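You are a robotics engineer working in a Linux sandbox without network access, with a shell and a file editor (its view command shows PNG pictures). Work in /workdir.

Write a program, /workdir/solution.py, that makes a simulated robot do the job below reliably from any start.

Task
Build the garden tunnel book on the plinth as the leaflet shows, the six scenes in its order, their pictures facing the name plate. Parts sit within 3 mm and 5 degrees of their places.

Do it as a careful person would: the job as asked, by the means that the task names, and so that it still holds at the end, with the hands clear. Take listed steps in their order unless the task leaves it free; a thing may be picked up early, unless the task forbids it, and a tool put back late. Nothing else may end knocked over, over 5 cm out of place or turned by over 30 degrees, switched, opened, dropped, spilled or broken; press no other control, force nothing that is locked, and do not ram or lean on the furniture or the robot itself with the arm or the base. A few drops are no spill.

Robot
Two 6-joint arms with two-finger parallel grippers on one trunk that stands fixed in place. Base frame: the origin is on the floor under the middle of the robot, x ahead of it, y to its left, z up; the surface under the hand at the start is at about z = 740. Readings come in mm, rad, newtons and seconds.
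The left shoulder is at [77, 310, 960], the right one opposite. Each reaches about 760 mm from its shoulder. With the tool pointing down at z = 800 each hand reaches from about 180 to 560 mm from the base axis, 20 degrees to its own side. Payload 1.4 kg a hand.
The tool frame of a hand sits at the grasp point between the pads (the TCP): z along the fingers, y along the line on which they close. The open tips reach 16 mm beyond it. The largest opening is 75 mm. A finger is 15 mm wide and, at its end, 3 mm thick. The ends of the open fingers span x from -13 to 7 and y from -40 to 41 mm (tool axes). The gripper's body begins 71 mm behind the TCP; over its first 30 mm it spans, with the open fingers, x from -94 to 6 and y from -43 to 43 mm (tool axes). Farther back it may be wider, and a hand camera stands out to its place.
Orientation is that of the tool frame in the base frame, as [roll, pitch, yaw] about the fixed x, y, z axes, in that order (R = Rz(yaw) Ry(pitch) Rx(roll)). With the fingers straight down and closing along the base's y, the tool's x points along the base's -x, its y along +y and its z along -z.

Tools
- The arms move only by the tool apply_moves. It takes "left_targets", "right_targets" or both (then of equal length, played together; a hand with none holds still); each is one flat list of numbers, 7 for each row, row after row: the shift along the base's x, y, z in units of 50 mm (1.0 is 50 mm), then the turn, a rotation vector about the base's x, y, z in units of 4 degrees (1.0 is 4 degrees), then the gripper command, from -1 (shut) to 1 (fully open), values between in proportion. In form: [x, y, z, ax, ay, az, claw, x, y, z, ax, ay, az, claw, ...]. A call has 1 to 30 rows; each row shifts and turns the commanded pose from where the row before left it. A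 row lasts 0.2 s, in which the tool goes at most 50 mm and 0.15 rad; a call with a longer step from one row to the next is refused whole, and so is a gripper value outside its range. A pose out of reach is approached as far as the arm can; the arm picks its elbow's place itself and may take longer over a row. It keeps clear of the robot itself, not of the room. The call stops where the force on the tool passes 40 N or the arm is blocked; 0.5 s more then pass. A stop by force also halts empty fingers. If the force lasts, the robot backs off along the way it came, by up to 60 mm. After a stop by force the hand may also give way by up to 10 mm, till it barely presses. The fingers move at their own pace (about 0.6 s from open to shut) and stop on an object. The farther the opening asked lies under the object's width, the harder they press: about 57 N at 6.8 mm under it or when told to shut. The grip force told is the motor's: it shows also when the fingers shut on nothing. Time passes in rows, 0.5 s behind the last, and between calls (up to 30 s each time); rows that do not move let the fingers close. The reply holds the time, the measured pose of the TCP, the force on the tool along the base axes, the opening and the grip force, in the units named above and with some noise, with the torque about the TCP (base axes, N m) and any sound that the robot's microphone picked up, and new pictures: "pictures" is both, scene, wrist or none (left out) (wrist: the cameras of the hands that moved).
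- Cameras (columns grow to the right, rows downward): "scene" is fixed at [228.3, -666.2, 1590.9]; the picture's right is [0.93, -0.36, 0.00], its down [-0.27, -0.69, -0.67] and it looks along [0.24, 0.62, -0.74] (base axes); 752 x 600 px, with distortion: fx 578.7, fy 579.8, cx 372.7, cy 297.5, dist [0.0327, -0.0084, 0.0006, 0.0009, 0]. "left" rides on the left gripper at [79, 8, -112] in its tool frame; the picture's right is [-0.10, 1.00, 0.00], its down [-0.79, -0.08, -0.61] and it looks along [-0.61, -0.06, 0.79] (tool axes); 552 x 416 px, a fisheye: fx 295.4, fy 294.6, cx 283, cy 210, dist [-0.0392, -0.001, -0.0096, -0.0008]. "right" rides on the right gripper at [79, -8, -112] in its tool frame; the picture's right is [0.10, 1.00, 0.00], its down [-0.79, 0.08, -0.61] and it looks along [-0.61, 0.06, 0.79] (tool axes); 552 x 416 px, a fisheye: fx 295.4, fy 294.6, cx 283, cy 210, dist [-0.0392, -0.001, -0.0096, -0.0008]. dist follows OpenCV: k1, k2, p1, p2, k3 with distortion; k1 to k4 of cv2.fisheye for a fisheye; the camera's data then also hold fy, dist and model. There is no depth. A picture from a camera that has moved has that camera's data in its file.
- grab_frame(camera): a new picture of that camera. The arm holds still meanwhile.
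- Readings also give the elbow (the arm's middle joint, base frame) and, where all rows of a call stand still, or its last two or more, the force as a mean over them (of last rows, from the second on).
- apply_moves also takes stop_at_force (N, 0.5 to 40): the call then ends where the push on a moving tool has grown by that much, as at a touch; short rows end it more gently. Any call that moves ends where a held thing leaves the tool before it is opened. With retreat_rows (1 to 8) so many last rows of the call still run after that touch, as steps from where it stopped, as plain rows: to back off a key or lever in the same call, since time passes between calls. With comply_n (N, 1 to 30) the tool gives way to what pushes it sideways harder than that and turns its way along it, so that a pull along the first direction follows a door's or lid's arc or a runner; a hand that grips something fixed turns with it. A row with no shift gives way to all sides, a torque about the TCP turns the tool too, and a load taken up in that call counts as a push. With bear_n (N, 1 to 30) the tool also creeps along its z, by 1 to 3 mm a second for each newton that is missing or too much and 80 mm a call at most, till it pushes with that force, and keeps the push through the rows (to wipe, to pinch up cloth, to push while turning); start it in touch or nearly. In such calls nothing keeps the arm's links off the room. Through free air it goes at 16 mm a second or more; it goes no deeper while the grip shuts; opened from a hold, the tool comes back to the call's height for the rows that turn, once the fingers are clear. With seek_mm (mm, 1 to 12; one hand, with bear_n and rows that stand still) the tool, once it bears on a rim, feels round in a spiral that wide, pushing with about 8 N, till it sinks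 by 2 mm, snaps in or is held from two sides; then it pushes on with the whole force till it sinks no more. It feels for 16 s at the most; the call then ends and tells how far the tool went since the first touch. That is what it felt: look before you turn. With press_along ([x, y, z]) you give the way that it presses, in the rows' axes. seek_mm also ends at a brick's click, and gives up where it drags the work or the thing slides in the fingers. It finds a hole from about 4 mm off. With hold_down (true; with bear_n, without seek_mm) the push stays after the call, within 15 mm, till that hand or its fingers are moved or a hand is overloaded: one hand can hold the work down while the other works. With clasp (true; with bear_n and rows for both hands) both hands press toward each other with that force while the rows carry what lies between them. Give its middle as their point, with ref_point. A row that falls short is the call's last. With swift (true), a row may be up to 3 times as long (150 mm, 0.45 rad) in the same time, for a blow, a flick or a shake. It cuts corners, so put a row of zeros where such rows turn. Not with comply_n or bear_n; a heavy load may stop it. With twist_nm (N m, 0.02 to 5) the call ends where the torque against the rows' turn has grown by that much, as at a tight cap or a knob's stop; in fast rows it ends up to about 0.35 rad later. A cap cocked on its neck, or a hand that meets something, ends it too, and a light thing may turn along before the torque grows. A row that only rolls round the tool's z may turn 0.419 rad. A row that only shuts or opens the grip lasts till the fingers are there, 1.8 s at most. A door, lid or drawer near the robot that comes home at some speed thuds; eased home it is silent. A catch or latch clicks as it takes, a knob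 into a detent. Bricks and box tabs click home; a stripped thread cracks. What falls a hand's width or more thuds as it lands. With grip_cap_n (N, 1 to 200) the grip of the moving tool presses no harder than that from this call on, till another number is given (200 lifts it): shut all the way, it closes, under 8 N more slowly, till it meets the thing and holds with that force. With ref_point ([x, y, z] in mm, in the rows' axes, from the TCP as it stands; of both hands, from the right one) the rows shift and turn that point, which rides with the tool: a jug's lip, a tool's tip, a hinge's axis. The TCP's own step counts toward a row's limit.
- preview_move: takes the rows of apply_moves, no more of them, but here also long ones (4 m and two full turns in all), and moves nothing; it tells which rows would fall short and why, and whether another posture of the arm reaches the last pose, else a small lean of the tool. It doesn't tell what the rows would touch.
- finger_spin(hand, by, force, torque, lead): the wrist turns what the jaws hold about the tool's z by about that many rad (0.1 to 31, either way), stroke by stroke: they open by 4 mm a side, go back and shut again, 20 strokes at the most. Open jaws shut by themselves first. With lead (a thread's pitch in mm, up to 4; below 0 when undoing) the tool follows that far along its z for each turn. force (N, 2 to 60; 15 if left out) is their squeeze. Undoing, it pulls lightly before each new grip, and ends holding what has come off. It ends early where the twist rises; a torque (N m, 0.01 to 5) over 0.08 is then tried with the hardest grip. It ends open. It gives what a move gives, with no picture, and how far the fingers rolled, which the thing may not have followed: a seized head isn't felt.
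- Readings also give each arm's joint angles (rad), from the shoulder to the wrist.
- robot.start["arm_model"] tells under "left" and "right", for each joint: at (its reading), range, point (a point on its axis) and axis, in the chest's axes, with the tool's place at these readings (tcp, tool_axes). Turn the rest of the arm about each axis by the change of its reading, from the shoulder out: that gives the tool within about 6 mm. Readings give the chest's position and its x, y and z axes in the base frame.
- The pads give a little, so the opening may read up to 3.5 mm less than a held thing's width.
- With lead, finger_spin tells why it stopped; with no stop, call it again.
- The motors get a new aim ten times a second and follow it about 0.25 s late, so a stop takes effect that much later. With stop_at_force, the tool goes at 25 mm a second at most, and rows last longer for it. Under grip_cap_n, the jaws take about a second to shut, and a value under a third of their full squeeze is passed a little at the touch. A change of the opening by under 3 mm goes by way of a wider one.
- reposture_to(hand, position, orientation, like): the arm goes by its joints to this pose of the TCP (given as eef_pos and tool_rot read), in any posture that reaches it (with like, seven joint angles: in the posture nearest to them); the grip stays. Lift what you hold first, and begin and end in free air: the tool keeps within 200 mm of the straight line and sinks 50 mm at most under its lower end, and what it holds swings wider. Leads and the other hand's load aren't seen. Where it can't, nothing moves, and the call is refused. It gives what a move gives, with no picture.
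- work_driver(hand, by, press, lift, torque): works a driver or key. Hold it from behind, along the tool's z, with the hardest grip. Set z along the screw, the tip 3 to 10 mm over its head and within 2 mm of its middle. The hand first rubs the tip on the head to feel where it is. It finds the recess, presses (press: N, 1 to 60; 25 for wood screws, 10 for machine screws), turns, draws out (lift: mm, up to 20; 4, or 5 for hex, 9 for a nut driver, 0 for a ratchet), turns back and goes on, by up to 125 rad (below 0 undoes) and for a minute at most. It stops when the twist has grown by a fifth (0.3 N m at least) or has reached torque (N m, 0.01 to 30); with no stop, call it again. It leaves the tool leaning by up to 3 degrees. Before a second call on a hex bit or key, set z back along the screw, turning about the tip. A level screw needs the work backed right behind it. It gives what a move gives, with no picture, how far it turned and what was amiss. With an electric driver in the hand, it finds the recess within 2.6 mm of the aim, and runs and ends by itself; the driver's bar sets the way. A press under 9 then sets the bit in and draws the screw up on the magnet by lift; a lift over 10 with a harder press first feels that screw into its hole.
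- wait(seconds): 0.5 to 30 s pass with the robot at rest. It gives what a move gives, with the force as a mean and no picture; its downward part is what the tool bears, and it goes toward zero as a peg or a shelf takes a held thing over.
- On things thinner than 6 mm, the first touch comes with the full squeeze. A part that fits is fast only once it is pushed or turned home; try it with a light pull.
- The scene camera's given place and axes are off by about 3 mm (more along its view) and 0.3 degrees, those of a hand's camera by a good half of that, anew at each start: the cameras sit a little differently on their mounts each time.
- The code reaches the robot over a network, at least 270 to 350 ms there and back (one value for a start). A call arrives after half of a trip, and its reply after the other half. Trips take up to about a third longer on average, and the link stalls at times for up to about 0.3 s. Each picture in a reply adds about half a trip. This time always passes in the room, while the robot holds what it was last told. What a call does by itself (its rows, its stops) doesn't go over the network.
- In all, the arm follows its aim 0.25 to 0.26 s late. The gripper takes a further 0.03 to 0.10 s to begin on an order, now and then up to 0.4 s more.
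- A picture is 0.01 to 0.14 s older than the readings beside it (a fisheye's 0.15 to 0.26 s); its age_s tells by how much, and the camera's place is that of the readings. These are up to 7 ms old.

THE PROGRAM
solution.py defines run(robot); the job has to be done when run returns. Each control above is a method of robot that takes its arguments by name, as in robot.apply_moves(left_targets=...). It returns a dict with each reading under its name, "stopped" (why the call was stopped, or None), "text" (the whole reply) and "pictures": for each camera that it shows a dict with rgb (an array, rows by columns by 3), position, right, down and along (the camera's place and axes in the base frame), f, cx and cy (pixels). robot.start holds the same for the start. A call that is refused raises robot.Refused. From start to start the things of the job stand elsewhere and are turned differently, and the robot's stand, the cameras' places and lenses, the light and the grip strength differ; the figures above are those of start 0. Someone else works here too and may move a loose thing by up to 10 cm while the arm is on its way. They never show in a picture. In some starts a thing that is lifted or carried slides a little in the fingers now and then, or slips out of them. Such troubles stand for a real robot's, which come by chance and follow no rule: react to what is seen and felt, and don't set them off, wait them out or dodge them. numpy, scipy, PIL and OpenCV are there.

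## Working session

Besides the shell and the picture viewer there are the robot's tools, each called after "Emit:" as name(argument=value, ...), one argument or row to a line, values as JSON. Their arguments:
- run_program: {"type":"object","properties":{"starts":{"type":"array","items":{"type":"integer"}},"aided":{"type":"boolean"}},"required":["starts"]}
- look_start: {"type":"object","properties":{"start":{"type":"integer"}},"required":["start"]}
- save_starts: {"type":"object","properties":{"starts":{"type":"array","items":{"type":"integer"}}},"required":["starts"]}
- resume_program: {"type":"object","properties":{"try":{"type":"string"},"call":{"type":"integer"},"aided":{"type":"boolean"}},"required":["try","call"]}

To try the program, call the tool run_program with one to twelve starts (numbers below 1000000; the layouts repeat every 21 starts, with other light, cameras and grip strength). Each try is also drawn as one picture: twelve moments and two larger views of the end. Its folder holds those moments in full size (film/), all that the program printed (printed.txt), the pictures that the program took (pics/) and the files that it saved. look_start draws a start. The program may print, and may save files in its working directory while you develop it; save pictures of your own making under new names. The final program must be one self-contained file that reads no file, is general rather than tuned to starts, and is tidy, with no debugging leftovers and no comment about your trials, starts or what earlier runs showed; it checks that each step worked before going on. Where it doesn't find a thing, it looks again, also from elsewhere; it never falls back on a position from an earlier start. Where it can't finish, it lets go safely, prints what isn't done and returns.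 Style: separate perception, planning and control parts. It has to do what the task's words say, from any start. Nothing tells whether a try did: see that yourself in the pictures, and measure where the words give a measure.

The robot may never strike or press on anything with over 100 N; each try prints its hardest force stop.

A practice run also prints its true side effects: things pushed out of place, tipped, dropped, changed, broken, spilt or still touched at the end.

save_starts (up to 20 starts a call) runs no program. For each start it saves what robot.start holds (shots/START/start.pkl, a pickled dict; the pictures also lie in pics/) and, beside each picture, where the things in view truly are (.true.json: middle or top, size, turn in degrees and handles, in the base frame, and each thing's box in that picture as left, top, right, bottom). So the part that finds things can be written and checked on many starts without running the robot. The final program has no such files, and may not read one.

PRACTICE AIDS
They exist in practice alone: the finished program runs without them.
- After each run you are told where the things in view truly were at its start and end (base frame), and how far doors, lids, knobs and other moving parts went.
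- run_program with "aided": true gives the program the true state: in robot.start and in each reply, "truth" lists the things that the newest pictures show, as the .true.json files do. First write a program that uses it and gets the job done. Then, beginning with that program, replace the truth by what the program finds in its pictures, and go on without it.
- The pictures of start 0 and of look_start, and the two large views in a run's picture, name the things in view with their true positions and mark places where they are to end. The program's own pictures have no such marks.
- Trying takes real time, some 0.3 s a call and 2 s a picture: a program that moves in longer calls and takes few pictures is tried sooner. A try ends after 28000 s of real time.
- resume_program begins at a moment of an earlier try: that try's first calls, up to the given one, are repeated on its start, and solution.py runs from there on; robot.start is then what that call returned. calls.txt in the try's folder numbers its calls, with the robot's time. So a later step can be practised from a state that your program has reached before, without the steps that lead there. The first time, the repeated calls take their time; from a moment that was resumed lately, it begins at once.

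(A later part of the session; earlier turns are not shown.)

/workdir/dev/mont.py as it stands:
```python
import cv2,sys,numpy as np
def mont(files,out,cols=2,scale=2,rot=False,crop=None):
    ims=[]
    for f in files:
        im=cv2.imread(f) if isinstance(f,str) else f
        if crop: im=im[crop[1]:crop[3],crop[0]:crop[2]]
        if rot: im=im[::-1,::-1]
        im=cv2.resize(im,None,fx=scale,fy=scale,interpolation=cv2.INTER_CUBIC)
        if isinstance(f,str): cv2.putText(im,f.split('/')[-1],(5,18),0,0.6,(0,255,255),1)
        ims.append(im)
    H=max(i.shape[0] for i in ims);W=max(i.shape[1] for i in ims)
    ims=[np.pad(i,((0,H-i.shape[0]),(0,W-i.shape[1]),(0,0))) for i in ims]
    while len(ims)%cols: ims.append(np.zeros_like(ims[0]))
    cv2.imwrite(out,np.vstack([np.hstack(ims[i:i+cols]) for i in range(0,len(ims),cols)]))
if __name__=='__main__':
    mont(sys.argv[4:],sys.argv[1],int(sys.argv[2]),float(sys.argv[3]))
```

View /workdir/runs/029_start134/film.png

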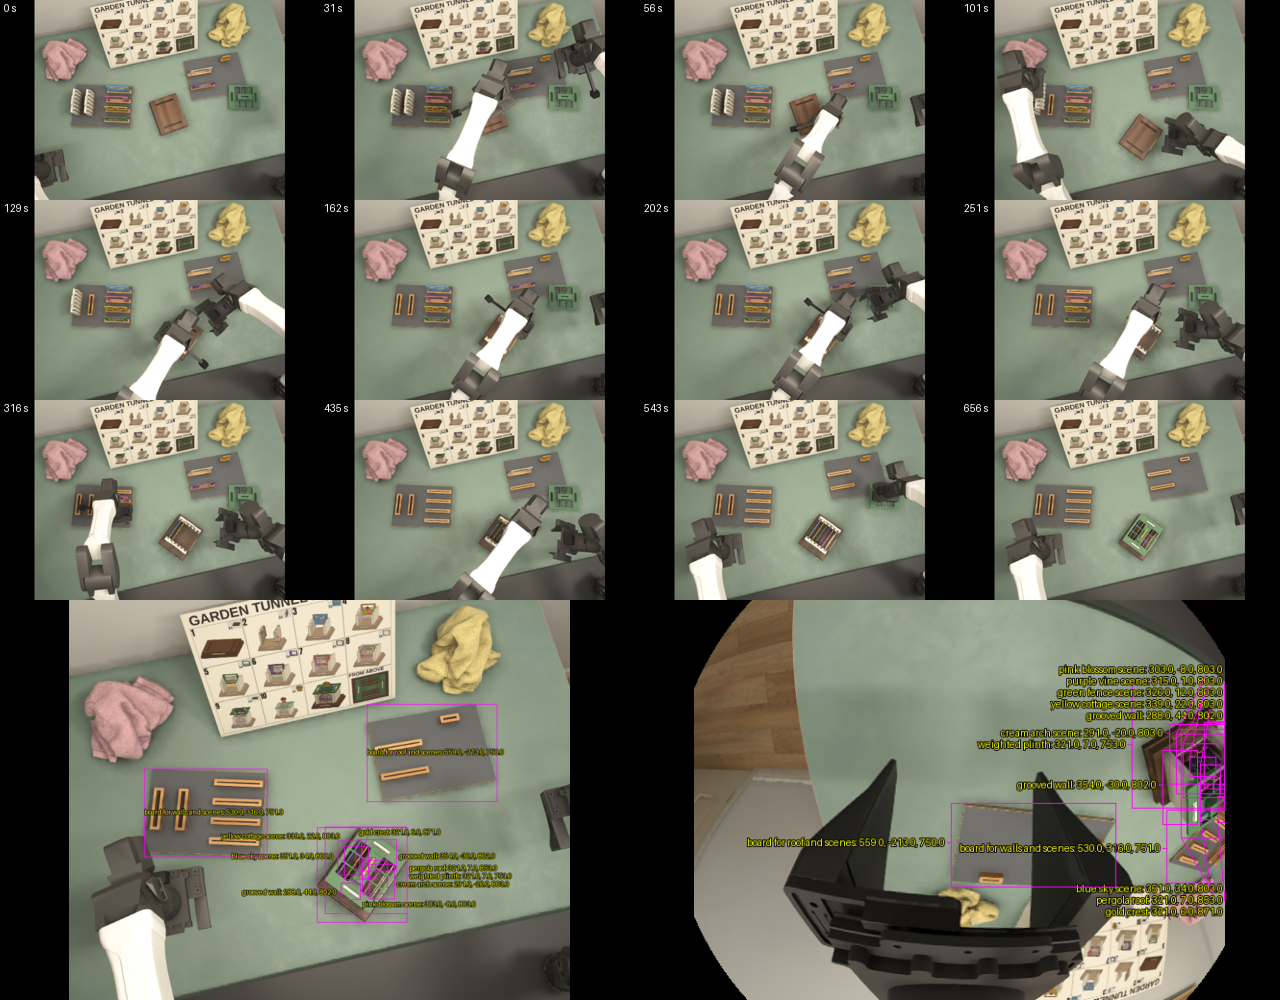

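Emit:
run_program(
  starts=[135,136,137,138,139,140,141,142,143,144,145,146],
)

```text
start 135: the program ran to its end; ended at 628 s after 376 calls; force stops 0; side effects: none; picture: runs/030_start135/film.png
truly, at the start (base frame, mm): weighted plinth middle [414.0, 76.0, 753.0], turned -31.0 degrees; grooved wall middle [551.0, 424.0, 799.0], turned -94.0 degrees; grooved wall middle [547.0, 369.0, 799.0], turned -94.0 degrees; blue sky scene middle [608.0, 249.0, 786.0], turned -94.0 degrees; yellow cottage scene middle [520.0, 254.0, 786.0], turned -94.0 degrees; green fence scene middle [476.0, 257.0, 786.0], turned -94.0 degrees; purple vine scene middle [467.0, -159.0, 786.0], turned -75.0 degrees; pink blossom scene middle [564.0, 251.0, 786.0], turned -94.0 degrees; cream arch scene middle [530.0, -141.0, 786.0], turned -75.0 degrees; pergola roof middle [506.0, -369.0, 759.0], turned -102.0 degrees; gold crest middle [610.0, -254.0, 772.0], turned -75.0 degrees; board for roof and scenes middle [531.0, -216.0, 750.0], turned -75.0 degrees; board for walls and scenes middle [544.0, 323.0, 751.0], turned -94.0 degrees
truly, at the end (base frame, mm): weighted plinth middle [325.0, 0.0, 753.0], turned -48.0 degrees; grooved wall middle [358.0, -37.0, 802.0], turned 132.0 degrees; grooved wall middle [292.0, 37.0, 802.0], turned -48.0 degrees; blue sky scene middle [355.0, 26.0, 803.0], turned -48.0 degrees; yellow cottage scene middle [343.0, 16.0, 803.0], turned -48.0 degrees; green fence scene middle [331.0, 5.0, 803.0], turned -48.0 degrees; purple vine scene middle [319.0, -5.0, 803.0], turned -48.0 degrees; pink blossom scene middle [307.0, -16.0, 803.0], turned -48.0 degrees; cream arch scene middle [295.0, -26.0, 803.0],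 turned -48.0 degrees; pergola roof middle [325.0, -1.0, 853.0], turned 132.0 degrees; gold crest middle [325.0, 0.0, 871.0], turned -48.0 degrees; board for walls and scenes middle [544.0, 323.0, 751.0], turned -94.0 degrees; board for roof and scenes middle [531.0, -216.0, 750.0], turned -75.0 degrees

start 136: the program ran to its end; ended at 664 s after 398 calls; force stops 0; side effects: none; picture: runs/030_start136/film.png
truly, at the start (base frame, mm): weighted plinth middle [428.0, 11.0, 753.0], turned -93.0 degrees; grooved wall middle [536.0, 380.0, 799.0], turned -89.0 degrees; grooved wall middle [536.0, 325.0, 799.0], turned -89.0 degrees; blue sky scene middle [606.0, 210.0, 786.0], turned -89.0 degrees; yellow cottage scene middle [518.0, 209.0, 786.0], turned -89.0 degrees; green fence scene middle [474.0, 208.0, 786.0], turned -89.0 degrees; purple vine scene middle [484.0, -198.0, 786.0], turned -90.0 degrees; pink blossom scene middle [562.0, 209.0, 786.0], turned -89.0 degrees; cream arch scene middle [550.0, -198.0, 786.0], turned -90.0 degrees; pergola roof middle [393.0, -217.0, 756.0], turned -84.0 degrees; gold crest middle [596.0, -328.0, 772.0], turned -90.0 degrees; board for walls and scenes middle [537.0, 279.0, 751.0], turned -89.0 degrees; board for roof and scenes middle [530.0, -270.0, 750.0], turned -90.0 degrees
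truly, at the end (base frame, mm): weighted plinth middle [328.0, 7.0, 753.0], turned -47.0 degrees; grooved wall middle [363.0, -29.0, 802.0], turned 133.0 degrees; grooved wall middle [295.0, 43.0, 802.0], turned -47.0 degrees; blue sky scene middle [357.0, 35.0, 803.0], turned -47.0 degrees; yellow cottage scene middle [346.0, 24.0, 803.0], turned -47.0 degrees; green fence scene middle [335.0, 12.0, 803.0], turned -47.0 degrees; purple vine scene middle [323.0, 1.0, 803.0], turned -47.0 degrees; pink blossom scene middle [311.0, -9.0, 803.0], turned -47.0 degrees; cream arch scene middle [300.0, -20.0, 803.0], turned -47.0 degrees; pergola roof middle [328.0, 7.0, 853.0], turned 133.0 degrees; gold crest middle [329.0, 7.0, 871.0], turned -47.0 degrees; board for roof and scenes middle [530.0, -270.0, 750.0], turned -90.0 degrees; board for walls and scenes middle [537.0, 279.0, 751.0], turned -89.0 degrees
the first wall has not gone in
the second wall has slid down in the fingers
the right arm has stopped: stopped in row 2 (right hand): the held thing left the tool; the commanded pose is now the measured one
the right arm has stopped: stopped in row 2 (right hand): the held thing left the tool; the commanded pose is now the measured one

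start 137: the program ran to its end; ended at 679 s after 381 calls; force stops 0; side effects: none; picture: runs/030_start137/film.png
truly, at the start (base frame, mm): weighted plinth middle [513.0, 73.0, 753.0], turned 80.0 degrees; grooved wall middle [538.0, 420.0, 799.0], turned -91.0 degrees; grooved wall middle [537.0, 365.0, 799.0], turned -91.0 degrees; blue sky scene middle [604.0, 247.0, 786.0], turned -91.0 degrees; yellow cottage scene middle [516.0, 249.0, 786.0], turned -91.0 degrees; green fence scene middle [472.0, 249.0, 786.0], turned -91.0 degrees; purple vine scene middle [512.0, -137.0, 786.0], turned -97.0 degrees; pink blossom scene middle [560.0, 248.0, 786.0], turned -91.0 degrees; cream arch scene middle [578.0, -145.0, 786.0], turned -97.0 degrees; pergola roof middle [431.0, -133.0, 757.0], turned 91.0 degrees; gold crest middle [608.0, -280.0, 772.0], turned -97.0 degrees; board for roof and scenes middle [550.0, -214.0, 750.0], turned -97.0 degrees; board for walls and scenes middle [537.0, 318.0, 751.0], turned -91.0 degrees
truly, at the end (base frame, mm): weighted plinth middle [312.0, 23.0, 753.0], turned 133.0 degrees; grooved wall middle [279.0, 59.0, 802.0], turned -47.0 degrees; grooved wall middle [346.0, -13.0, 802.0], turned 133.0 degrees; blue sky scene middle [283.0, -4.0, 803.0], turned 133.0 degrees; yellow cottage scene middle [294.0, 6.0, 803.0], turned 133.0 degrees; green fence scene middle [306.0, 17.0, 803.0], turned 133.0 degrees; purple vine scene middle [319.0, 29.0, 803.0], turned 133.0 degrees; pink blossom scene middle [330.0, 39.0, 803.0], turned 133.0 degrees; cream arch scene middle [342.0, 50.0, 803.0], turned 133.0 degrees; pergola roof middle [312.0, 23.0, 853.0], turned 133.0 degrees; gold crest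 middle [311.0, 23.0, 871.0], turned 133.0 degrees; board for walls and scenes middle [537.0, 318.0, 751.0], turned -91.0 degrees; board for roof and scenes middle [550.0, -214.0, 750.0], turned -97.0 degrees

start 138: the program ran to its end; ended at 608 s after 366 calls; force stops 0; side effects: none; picture: runs/030_start138/film.png
truly, at the start (base frame, mm): weighted plinth middle [487.0, 52.0, 753.0], turned 15.0 degrees; grooved wall middle [545.0, 427.0, 799.0], turned -91.0 degrees; grooved wall middle [544.0, 372.0, 799.0], turned -91.0 degrees; blue sky scene middle [610.0, 254.0, 786.0], turned -91.0 degrees; yellow cottage scene middle [522.0, 256.0, 786.0], turned -91.0 degrees; green fence scene middle [478.0, 256.0, 786.0], turned -91.0 degrees; purple vine scene middle [499.0, -164.0, 786.0], turned -85.0 degrees; pink blossom scene middle [566.0, 255.0, 786.0], turned -91.0 degrees; cream arch scene middle [565.0, -159.0, 786.0], turned -85.0 degrees; pergola roof middle [428.0, -313.0, 757.0], turned 179.0 degrees; gold crest middle [622.0, -284.0, 772.0], turned -85.0 degrees; board for walls and scenes middle [543.0, 325.0, 751.0], turned -91.0 degrees; board for roof and scenes middle [551.0, -232.0, 750.0], turned -85.0 degrees
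truly, at the end (base frame, mm): weighted plinth middle [321.0, 9.0, 753.0], turned -48.0 degrees; grooved wall middle [354.0, -27.0, 802.0], turned 132.0 degrees; grooved wall middle [288.0, 46.0, 802.0], turned -48.0 degrees; blue sky scene middle [351.0, 36.0, 803.0], turned -48.0 degrees; yellow cottage scene middle [339.0, 25.0, 803.0], turned -47.0 degrees; green fence scene middle [328.0, 14.0, 803.0], turned -48.0 degrees; purple vine scene middle [316.0, 3.0, 803.0], turned -48.0 degrees; pink blossom scene middle [303.0, -6.0, 803.0], turned -48.0 degrees; cream arch scene middle [291.0, -18.0, 803.0], turned -48.0 degrees; pergola roof middle [321.0, 10.0, 853.0], turned 132.0 degrees; gold crest middle [321.0, 9.0, 871.0], turned -48.0 degrees; board for walls and scenes middle [543.0, 325.0, 751.0], turned -91.0 degrees; board for roof and scenes middle [550.0, -232.0, 750.0], turned -86.0 degrees

start 139: the program ran to its end; ended at 640 s after 361 calls; force stops 0; side effects: none; picture: runs/030_start139/film.png
truly, at the start (base frame, mm): weighted plinth middle [354.0, 28.0, 753.0], turned 129.0 degrees; grooved wall middle [533.0, 438.0, 799.0], turned -96.0 degrees; grooved wall middle [527.0, 383.0, 799.0], turned -96.0 degrees; blue sky scene middle [583.0, 260.0, 786.0], turned -96.0 degrees; yellow cottage scene middle [495.0, 269.0, 786.0], turned -96.0 degrees; green fence scene middle [452.0, 274.0, 786.0], turned -96.0 degrees; purple vine scene middle [484.0, -168.0, 786.0], turned -83.0 degrees; pink blossom scene middle [539.0, 265.0, 786.0], turned -96.0 degrees; cream arch scene middle [550.0, -160.0, 786.0], turned -83.0 degrees; pergola roof middle [468.0, -357.0, 760.0], turned -150.0 degrees; gold crest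 middle [611.0, -284.0, 772.0], turned -83.0 degrees; board for walls and scenes middle [522.0, 337.0, 751.0], turned -96.0 degrees; board for roof and scenes middle [539.0, -234.0, 750.0], turned -83.0 degrees
truly, at the end (base frame, mm): weighted plinth middle [332.0, -1.0, 753.0], turned 130.0 degrees; grooved wall middle [300.0, 37.0, 802.0], turned -50.0 degrees; grooved wall middle [364.0, -39.0, 802.0], turned 130.0 degrees; blue sky scene middle [301.0, -26.0, 803.0], turned 130.0 degrees; yellow cottage scene middle [313.0, -16.0, 803.0], turned 130.0 degrees; green fence scene middle [326.0, -7.0, 803.0], turned 130.0 degrees; purple vine scene middle [338.0, 4.0, 803.0], turned 130.0 degrees; pink blossom scene middle [351.0, 15.0, 803.0], turned 130.0 degrees; cream arch scene middle [363.0, 25.0, 803.0], turned 130.0 degrees; pergola roof middle [332.0, -2.0, 853.0], turned -50.0 degrees; gold crest middle [332.0, -2.0, 871.0], turned 130.0 degrees; board for walls and scenes middle [522.0, 337.0, 751.0], turned -96.0 degrees; board for roof and scenes middle [538.0, -234.0, 750.0], turned -84.0 degrees

start 140: the program ran to its end; ended at 656 s after 381 calls; force stops 0; side effects: none; picture: runs/030_start140/film.png
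truly, at the start (base frame, mm): weighted plinth middle [497.0, 103.0, 753.0], turned 43.0 degrees; grooved wall middle [523.0, 481.0, 799.0], turned -89.0 degrees; grooved wall middle [524.0, 426.0, 799.0], turned -89.0 degrees; blue sky scene middle [594.0, 311.0, 786.0], turned -89.0 degrees; yellow cottage scene middle [506.0, 310.0, 786.0], turned -89.0 degrees; green fence scene middle [462.0, 309.0, 786.0], turned -89.0 degrees; purple vine scene middle [478.0, -103.0, 786.0], turned -84.0 degrees; pink blossom scene middle [550.0, 310.0, 786.0], turned -89.0 degrees; cream arch scene middle [544.0, -96.0, 786.0], turned -84.0 degrees; pergola roof middle [495.0, -281.0, 760.0], turned 112.0 degrees; gold crest middle [603.0, -221.0, 772.0], turned -84.0 degrees; board for walls and scenes middle [524.0, 380.0, 751.0], turned -89.0 degrees; board for roof and scenes middle [532.0, -170.0, 750.0], turned -84.0 degrees
truly, at the end (base frame, mm): weighted plinth middle [324.0, 16.0, 753.0], turned -47.0 degrees; grooved wall middle [358.0, -20.0, 802.0], turned 133.0 degrees; grooved wall middle [290.0, 52.0, 802.0], turned -47.0 degrees; blue sky scene middle [353.0, 45.0, 803.0], turned -46.0 degrees; yellow cottage scene middle [341.0, 33.0, 803.0], turned -47.0 degrees; green fence scene middle [330.0, 22.0, 803.0], turned -47.0 degrees; purple vine scene middle [319.0, 11.0, 803.0], turned -46.0 degrees; pink blossom scene middle [306.0, 0.0, 803.0], turned -47.0 degrees; cream arch scene middle [295.0, -11.0, 803.0], turned -46.0 degrees; pergola roof middle [324.0, 16.0, 853.0], turned -46.0 degrees; gold crest middle [324.0, 16.0, 871.0], turned -46.0 degrees; board for walls and scenes middle [524.0, 380.0, 751.0], turned -89.0 degrees; board for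 roof and scenes middle [531.0, -170.0, 750.0], turned -84.0 degrees
the right arm has stopped: stopped in row 4 (right hand): the held thing left the tool; the commanded pose is now the measured one

start 141: the program ran to its end; ended at 864 s after 483 calls; force stops 0; side effects: none; picture: runs/030_start141/film.png
truly, at the start (base frame, mm): weighted plinth middle [350.0, 97.0, 753.0], turned 113.0 degrees; grooved wall middle [552.0, 486.0, 799.0], turned -104.0 degrees; grooved wall middle [538.0, 432.0, 799.0], turned -104.0 degrees; blue sky scene middle [575.0, 303.0, 786.0], turned -104.0 degrees; yellow cottage scene middle [490.0, 325.0, 786.0], turned -104.0 degrees; green fence scene middle [448.0, 335.0, 786.0], turned -104.0 degrees; purple vine scene middle [499.0, -100.0, 786.0], turned -84.0 degrees; pink blossom scene middle [533.0, 314.0, 786.0], turned -104.0 degrees; cream arch scene middle [564.0, -94.0, 786.0], turned -84.0 degrees; pergola roof middle [471.0, -263.0, 760.0], turned -168.0 degrees; gold crest middle [624.0, -218.0, 772.0], turned -84.0 degrees; board for walls and scenes middle [527.0, 387.0, 751.0], turned -104.0 degrees; board for roof and scenes middle [552.0, -167.0, 750.0], turned -84.0 degrees
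truly, at the end (base frame, mm): weighted plinth middle [324.0, 5.0, 753.0], turned 132.0 degrees; grooved wall middle [292.0, 42.0, 802.0], turned -48.0 degrees; grooved wall middle [357.0, -31.0, 802.0], turned 132.0 degrees; blue sky scene middle [294.0, -21.0, 803.0], turned 131.0 degrees; yellow cottage scene middle [306.0, -10.0, 803.0], turned 131.0 degrees; green fence scene middle [319.0, 0.0, 803.0], turned 131.0 degrees; purple vine scene middle [331.0, 10.0, 803.0], turned 131.0 degrees; pink blossom scene middle [500.0, 333.0, 760.0], turned -105.0 degrees; cream arch scene middle [564.0, -94.0, 786.0], turned -84.0 degrees; pergola roof middle [471.0, -263.0, 760.0], turned -168.0 degrees; gold crest middle [624.0, -218.0, 772.0], turned -84.0 degrees; board for walls and scenes middle [526.0, 388.0, 751.0], turned -105.0 degrees; board for roof and scenes middle [552.0, -167.0, 750.0], turned -84.0 degrees
the plinth has been moved
the first wall has not gone in
the left arm has stopped: stopped in row 4 (left hand): the held thing left the tool; the commanded pose is now the measured one
cannot find: pink
cannot find: pink
cannot find: pink
cannot find: pink
cannot find: pink
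not done: pink, cream, roof, crest

start 142: the program ran to its end; ended at 632 s after 356 calls; force stops 0; side effects: none; picture: runs/030_start142/film.png
truly, at the start (base frame, mm): weighted plinth middle [387.0, -35.0, 753.0], turned 120.0 degrees; grooved wall middle [538.0, 321.0, 799.0], turned -93.0 degrees; grooved wall middle [535.0, 266.0, 799.0], turned -93.0 degrees; blue sky scene middle [597.0, 146.0, 786.0], turned -93.0 degrees; yellow cottage scene middle [510.0, 150.0, 786.0], turned -93.0 degrees; green fence scene middle [466.0, 153.0, 786.0], turned -93.0 degrees; purple vine scene middle [493.0, -235.0, 786.0], turned -92.0 degrees; pink blossom scene middle [553.0, 148.0, 786.0], turned -93.0 degrees; cream arch scene middle [559.0, -236.0, 786.0], turned -92.0 degrees; pergola roof middle [418.0, -384.0, 758.0], turned -148.0 degrees; gold crest middle [602.0, -368.0, 772.0], turned -92.0 degrees; board for walls and scenes middle [533.0, 219.0, 751.0], turned -93.0 degrees; board for roof and scenes middle [537.0, -308.0, 750.0], turned -92.0 degrees
truly, at the end (base frame, mm): weighted plinth middle [321.0, -1.0, 753.0], turned 130.0 degrees; grooved wall middle [290.0, 37.0, 802.0], turned -50.0 degrees; grooved wall middle [353.0, -39.0, 802.0], turned 130.0 degrees; blue sky scene middle [291.0, -28.0, 803.0], turned 130.0 degrees; yellow cottage scene middle [304.0, -17.0, 803.0], turned 130.0 degrees; green fence scene middle [315.0, -7.0, 803.0], turned 130.0 degrees; purple vine scene middle [328.0, 4.0, 803.0], turned 130.0 degrees; pink blossom scene middle [340.0, 13.0, 803.0], turned 130.0 degrees; cream arch scene middle [353.0, 24.0, 803.0], turned 130.0 degrees; pergola roof middle [322.0, -1.0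, 853.0], turned -50.0 degrees; gold crest middle [323.0, -1.0, 871.0], turned 130.0 degrees; board for roof and scenes middle [537.0, -308.0, 750.0], turned -92.0 degrees; board for walls and scenes middle [533.0, 219.0, 751.0], turned -93.0 degrees

start 143: the program ran to its end; ended at 656 s after 385 calls; force stops 0; side effects: none; picture: runs/030_start143/film.png
truly, at the start (base frame, mm): weighted plinth middle [427.0, -78.0, 753.0], turned 155.0 degrees; grooved wall middle [569.0, 329.0, 799.0], turned -110.0 degrees; grooved wall middle [550.0, 277.0, 799.0], turned -110.0 degrees; blue sky scene middle [574.0, 145.0, 786.0], turned -110.0 degrees; yellow cottage scene middle [491.0, 175.0, 786.0], turned -110.0 degrees; green fence scene middle [450.0, 190.0, 786.0], turned -110.0 degrees; purple vine scene middle [487.0, -254.0, 786.0], turned -86.0 degrees; pink blossom scene middle [532.0, 160.0, 786.0], turned -110.0 degrees; cream arch scene middle [553.0, -249.0, 786.0], turned -86.0 degrees; pergola roof middle [421.0, -357.0, 757.0], turned -83.0 degrees; gold crest middle [609.0, -375.0, 772.0], turned -86.0 degrees; board for walls and scenes middle [534.0, 234.0, 751.0], turned -110.0 degrees; board for roof and scenes middle [539.0, -322.0, 750.0], turned -86.0 degrees
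truly, at the end (base frame, mm): weighted plinth middle [323.0, 1.0, 753.0], turned 132.0 degrees; grooved wall middle [291.0, 38.0, 802.0], turned -48.0 degrees; grooved wall middle [357.0, -36.0, 802.0], turned 131.0 degrees; blue sky scene middle [294.0, -26.0, 803.0], turned 132.0 degrees; yellow cottage scene middle [306.0, -14.0, 803.0], turned 132.0 degrees; green fence scene middle [317.0, -4.0, 803.0], turned 132.0 degrees; purple vine scene middle [330.0, 7.0, 803.0], turned 131.0 degrees; pink blossom scene middle [341.0, 17.0, 803.0], turned 132.0 degrees; cream arch scene middle [354.0, 28.0, 803.0], turned 132.0 degrees; pergola roof middle [324.0, 2.0, 853.0], turned -48.0 degrees; gold crest middle [323.0, 2.0, 871.0], turned 132.0 degrees; board for roof and scenes middle [539.0, -322.0, 750.0], turned -86.0 degrees; board for walls and scenes middle [534.0, 234.0, 751.0], turned -110.0 degrees
the first wall has not gone in

start 144: the program ran to its end; ended at 623 s after 360 calls; force stops 0; side effects: none; picture: runs/030_start144/film.png
truly, at the start (base frame, mm): weighted plinth middle [491.0, -69.0, 753.0], turned 10.0 degrees; grooved wall middle [560.0, 333.0, 799.0], turned -98.0 degrees; grooved wall middle [552.0, 278.0, 799.0], turned -98.0 degrees; blue sky scene middle [603.0, 153.0, 786.0], turned -98.0 degrees; yellow cottage scene middle [516.0, 166.0, 786.0], turned -98.0 degrees; green fence scene middle [472.0, 172.0, 786.0], turned -98.0 degrees; purple vine scene middle [510.0, -246.0, 786.0], turned -89.0 degrees; pink blossom scene middle [559.0, 160.0, 786.0], turned -98.0 degrees; cream arch scene middle [576.0, -244.0, 786.0], turned -89.0 degrees; pergola roof middle [471.0, -445.0, 760.0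], turned 140.0 degrees; gold crest middle [626.0, -373.0, 772.0], turned -89.0 degrees; board for walls and scenes middle [545.0, 232.0, 751.0], turned -98.0 degrees; board for roof and scenes middle [558.0, -316.0, 750.0], turned -89.0 degrees
truly, at the end (base frame, mm): weighted plinth middle [328.0, 0.0, 753.0], turned -47.0 degrees; grooved wall middle [362.0, -36.0, 802.0], turned 133.0 degrees; grooved wall middle [294.0, 36.0, 802.0], turned -47.0 degrees; blue sky scene middle [357.0, 27.0, 803.0], turned -47.0 degrees; yellow cottage scene middle [345.0, 16.0, 803.0], turned -47.0 degrees; green fence scene middle [334.0, 5.0, 803.0], turned -47.0 degrees; purple vine scene middle [323.0, -6.0, 803.0], turned -47.0 degrees; pink blossom scene middle [310.0, -16.0, 803.0], turned -47.0 degrees; cream arch scene middle [299.0, -28.0, 803.0], turned -47.0 degrees; pergola roof middle [328.0, 0.0, 853.0], turned -47.0 degrees; gold crest middle [328.0, 1.0, 871.0], turned -48.0 degrees; board for roof and scenes middle [557.0, -317.0, 750.0], turned -89.0 degrees; board for walls and scenes middle [545.0, 232.0, 751.0], turned -98.0 degrees
the right hand has not got to its place

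start 145: the program ran to its end; ended at 654 s after 357 calls; force stops 0; side effects: none; picture: runs/030_start145/film.png
truly, at the start (base frame, mm): weighted plinth middle [425.0, 47.0, 753.0], turned 93.0 degrees; grooved wall middle [530.0, 439.0, 799.0], turned -88.0 degrees; grooved wall middle [532.0, 384.0, 799.0], turned -88.0 degrees; blue sky scene middle [604.0, 270.0, 786.0], turned -88.0 degrees; yellow cottage scene middle [516.0, 267.0, 786.0], turned -88.0 degrees; green fence scene middle [472.0, 266.0, 786.0], turned -88.0 degrees; purple vine scene middle [496.0, -162.0, 786.0], turned -93.0 degrees; pink blossom scene middle [560.0, 269.0, 786.0], turned -88.0 degrees; cream arch scene middle [562.0, -165.0, 786.0], turned -93.0 degrees; pergola roof middle [450.0, -340.0, 760.0], turned -104.0 degrees; gold crest middle [602.0, -297.0, 772.0], turned -93.0 degrees; board for roof and scenes middle [539.0, -236.0, 750.0], turned -93.0 degrees; board for walls and scenes middle [534.0, 338.0, 751.0], turned -88.0 degrees
truly, at the end (base frame, mm): weighted plinth middle [330.0, 4.0, 753.0], turned 134.0 degrees; grooved wall middle [295.0, 39.0, 802.0], turned -46.0 degrees; grooved wall middle [365.0, -32.0, 802.0], turned 134.0 degrees; blue sky scene middle [301.0, -24.0, 803.0], turned 134.0 degrees; yellow cottage scene middle [313.0, -14.0, 803.0], turned 134.0 degrees; green fence scene middle [325.0, -2.0, 803.0], turned 134.0 degrees; purple vine scene middle [336.0, 10.0, 803.0], turned 134.0 degrees; pink blossom scene middle [348.0, 21.0, 803.0], turned 134.0 degrees; cream arch scene middle [358.0, 32.0, 803.0], turned 134.0 degrees; pergola roof middle [330.0, 4.0, 853.0], turned -46.0 degrees; gold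 crest middle [330.0, 4.0, 871.0], turned 134.0 degrees; board for walls and scenes middle [534.0, 338.0, 751.0], turned -88.0 degrees; board for roof and scenes middle [539.0, -236.0, 750.0], turned -93.0 degrees

start 146: the program ran to its end; ended at 622 s after 387 calls; force stops 0; side effects: none; picture: runs/030_start146/film.png
truly, at the start (base frame, mm): weighted plinth middle [334.0, -34.0, 753.0], turned -81.0 degrees; grooved wall middle [546.0, 309.0, 799.0], turned -95.0 degrees; grooved wall middle [541.0, 254.0, 799.0], turned -95.0 degrees; blue sky scene middle [599.0, 132.0, 786.0], turned -95.0 degrees; yellow cottage scene middle [512.0, 140.0, 786.0], turned -95.0 degrees; green fence scene middle [468.0, 144.0, 786.0], turned -95.0 degrees; purple vine scene middle [492.0, -235.0, 786.0], turned -88.0 degrees; pink blossom scene middle [555.0, 136.0, 786.0], turned -95.0 degrees; cream arch scene middle [558.0, -233.0, 786.0], turned -88.0 degrees; pergola roof middle [398.0, -228.0, 757.0], turned 68.0 degrees; gold crest middle [609.0, -361.0, 772.0], turned -88.0 degrees; board for walls and scenes middle [537.0, 208.0, 751.0], turned -95.0 degrees; board for roof and scenes middle [541.0, -305.0, 750.0], turned -88.0 degrees
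truly, at the end (base frame, mm): weighted plinth middle [316.0, 0.0, 753.0], turned -49.0 degrees; grooved wall middle [349.0, -37.0, 802.0], turned 131.0 degrees; grooved wall middle [284.0, 38.0, 802.0], turned -50.0 degrees; blue sky scene middle [347.0, 25.0, 803.0], turned -49.0 degrees; yellow cottage scene middle [335.0, 15.0, 803.0], turned -49.0 degrees; green fence scene middle [323.0, 5.0, 803.0], turned -49.0 degrees; purple vine scene middle [310.0, -6.0, 803.0], turned -49.0 degrees; pink blossom scene middle [299.0, -16.0, 803.0], turned -49.0 degrees; cream arch scene middle [285.0, -25.0, 803.0], turned -49.0 degrees; pergola roof middle [316.0, 0.0, 853.0], turned -49.0 degrees; gold crest middle [316.0, 1.0, 871.0], turned -49.0 degrees; board for roof and scenes middle [541.0, -305.0, 750.0], turned -88.0 degrees; board for walls and scenes middle [536.0, 207.0, 751.0], turned -95.0 degrees
the second wall has not gone in
```

```bash
cd /workdir; cp solution.py dev/final_a.py; ls runs/030_start141 runs/030_start141/film; ls runs/030_start141/pics | wc -l; head -c 1500 runs/030_start141/calls.txt; grep -n -i "stop\|left the" runs/030_start141/calls.txt | cut -c1-300 | head
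```

```text
runs/030_start141:
calls.txt
film
film.png
pics
printed.txt
solution.py

runs/030_start141/film:
00_0s.png
01_34s.png
02_83s.png
03_113s.png
04_165s.png
05_207s.png
06_288s.png
07_360s.png
08_504s.png
09_624s.png
10_813s.png
11_864s.png
454
1 2.9 s apply_moves
2 3.2 s grab_frame
3 14.2 s apply_moves
4 14.6 s grab_frame
5 21.0 s apply_moves
6 21.4 s grab_frame
7 25.7 s apply_moves
8 26.0 s grab_frame
9 30.3 s apply_moves
10 30.7 s grab_frame
11 34.4 s apply_moves
12 37.8 s apply_moves
13 38.2 s grab_frame
14 43.6 s apply_moves
15 46.7 s apply_moves
16 47.1 s grab_frame
17 53.4 s apply_moves
18 53.8 s grab_frame
19 55.8 s apply_moves
20 56.1 s grab_frame
21 57.9 s apply_moves
22 58.3 s grab_frame
23 60.1 s apply_moves
24 61.7 s apply_moves
25 67.6 s apply_moves
26 68.9 s apply_moves
27 70.2 s apply_moves
28 72.0 s apply_moves
29 73.5 s apply_moves
30 73.8 s grab_frame
31 78.4 s apply_moves
32 82.5 s apply_moves
33 82.9 s grab_frame
34 88.5 s apply_moves
35 88.9 s grab_frame
36 91.2 s apply_moves
37 92.9 s apply_moves
38 93.4 s grab_frame
39 98.2 s apply_moves
40 99.5 s apply_moves
41 100.7 s apply_moves
42 101.1 s grab_frame
43 106.7 s apply_moves
44 108.4 s apply_moves
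45 113.2 s apply_moves
46 115.3 s apply_moves
47 119.9 s apply_moves
48 120.2 s grab_frame
49 121.3 s grab_frame
50 123.3 s apply_moves
51 123.7 s grab_frame
52 124.8 s grab_frame
53 126.5 s apply_moves
54 126.8 s grab_frame
55 127.7 s grab_frame
56 129.4 s apply_moves
57 129.7 s grab_frame
58 130.5 s grab_frame
59 132.8 s apply_moves
60 133.2 s grab_frame
61 134.1 s grab_frame
62 136.3 s apply_moves
63 138.0 s apply_moves
64 140.1 s apply_moves
65 140.5 s grab_frame
66 141.4 s grab_frame
67 143.4 s apply_moves
68 143.8 s grab_frame
69 144.6 s grab
```

View /workdir/runs/030_start141/film.png

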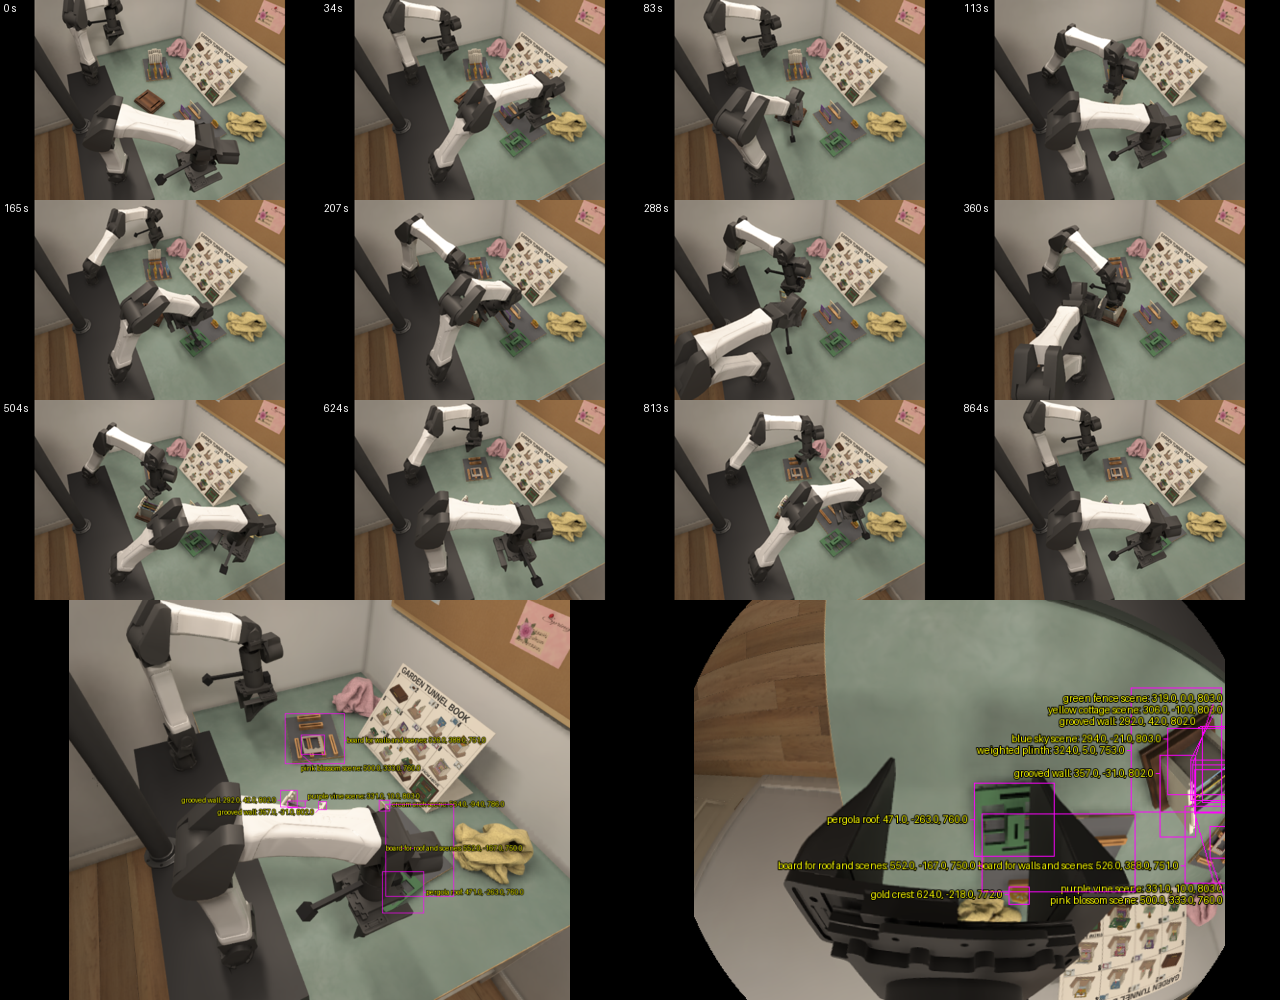

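```bash
cd /workdir; sed -n '225,275p' runs/030_start141/calls.txt | tr '\n' ';'; echo; ls runs/030_start141/pics | grep png | sed -n '105,140p' | tr '\n' ' '
```

```text
225 405.9 s grab_frame;226 406.9 s grab_frame;227 408.5 s apply_moves;228 408.9 s grab_frame;229 409.7 s grab_frame;230 412.1 s apply_moves;231 412.4 s grab_frame;232 413.1 s grab_frame;233 416.4 s apply_moves;234 416.7 s grab_frame;235 418.0 s grab_frame;236 419.9 s apply_moves;237 421.3 s apply_moves;238 421.7 s grab_frame;239 429.9 s apply_moves;240 431.2 s apply_moves;241 431.5 s grab_frame;242 433.0 s apply_moves;243 434.5 s apply_moves;244 434.8 s grab_frame;245 437.5 s apply_moves;246 438.9 s apply_moves;247 440.3 s apply_moves;248 440.6 s grab_frame;249 446.2 s apply_moves;250 448.9 s apply_moves;251 450.8 s apply_moves;252 454.9 s apply_moves;253 455.2 s grab_frame;254 457.4 s apply_moves;255 457.7 s grab_frame;256 460.7 s apply_moves;257 461.0 s grab_frame;258 464.1 s apply_moves;259 464.4 s grab_frame;260 467.3 s apply_moves;261 467.6 s grab_frame;262 471.4 s apply_moves;263 471.7 s grab_frame;264 475.0 s apply_moves;265 475.4 s grab_frame;266 478.7 s apply_moves;267 479.0 s grab_frame;268 482.2 s apply_moves;269 482.5 s grab_frame;270 485.4 s apply_moves;271 485.7 s grab_frame;272 489.1 s apply_moves;273 489.4 s grab_frame;274 492.4 s apply_moves;275 492.7 s grab_frame;
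267_left.png 268_right.png 270_left.png 271_right.png 274_left.png 278_left.png 281_left.png 285_left.png 291_left.png 293_left.png 295_left.png 297_left.png 299_left.png 301_left.png 303_left.png 305_left.png 308_left.png 310_right.png 312_right.png 314_left.png 316_right.png 318_left.png 320_left.png 323_left.png 325_left.png 327_right.png 329_right.png 331_left.png 333_left.png 335_right.png 337_right.png 340_left.png 342_left.png 344_left.png 346_left.png 348_left.png 
```

```bash
cd /workdir; P=runs/030_start141/pics; python dev/mont.py dev/v/a.png 3 1.15 $P/278_left.png $P/281_left.png $P/285_left.png $P/291_left.png $P/293_left.png $P/297_left.png; cat $P/285_left.json | head -c 600
```

```text
{"position": [510.1, 219.3, 939.2], "right": [-0.9384, 0.3367, 0.0774], "down": [0.2836, 0.623, 0.729], "along": [0.1973, 0.706, -0.6801], "f": 295.4, "cx": 283.0, "cy": 210.0, "fy": 294.6, "dist": [-0.0392, -0.001, -0.0096, -0.0008], "model": "fisheye", "age_s": 0.16}
```

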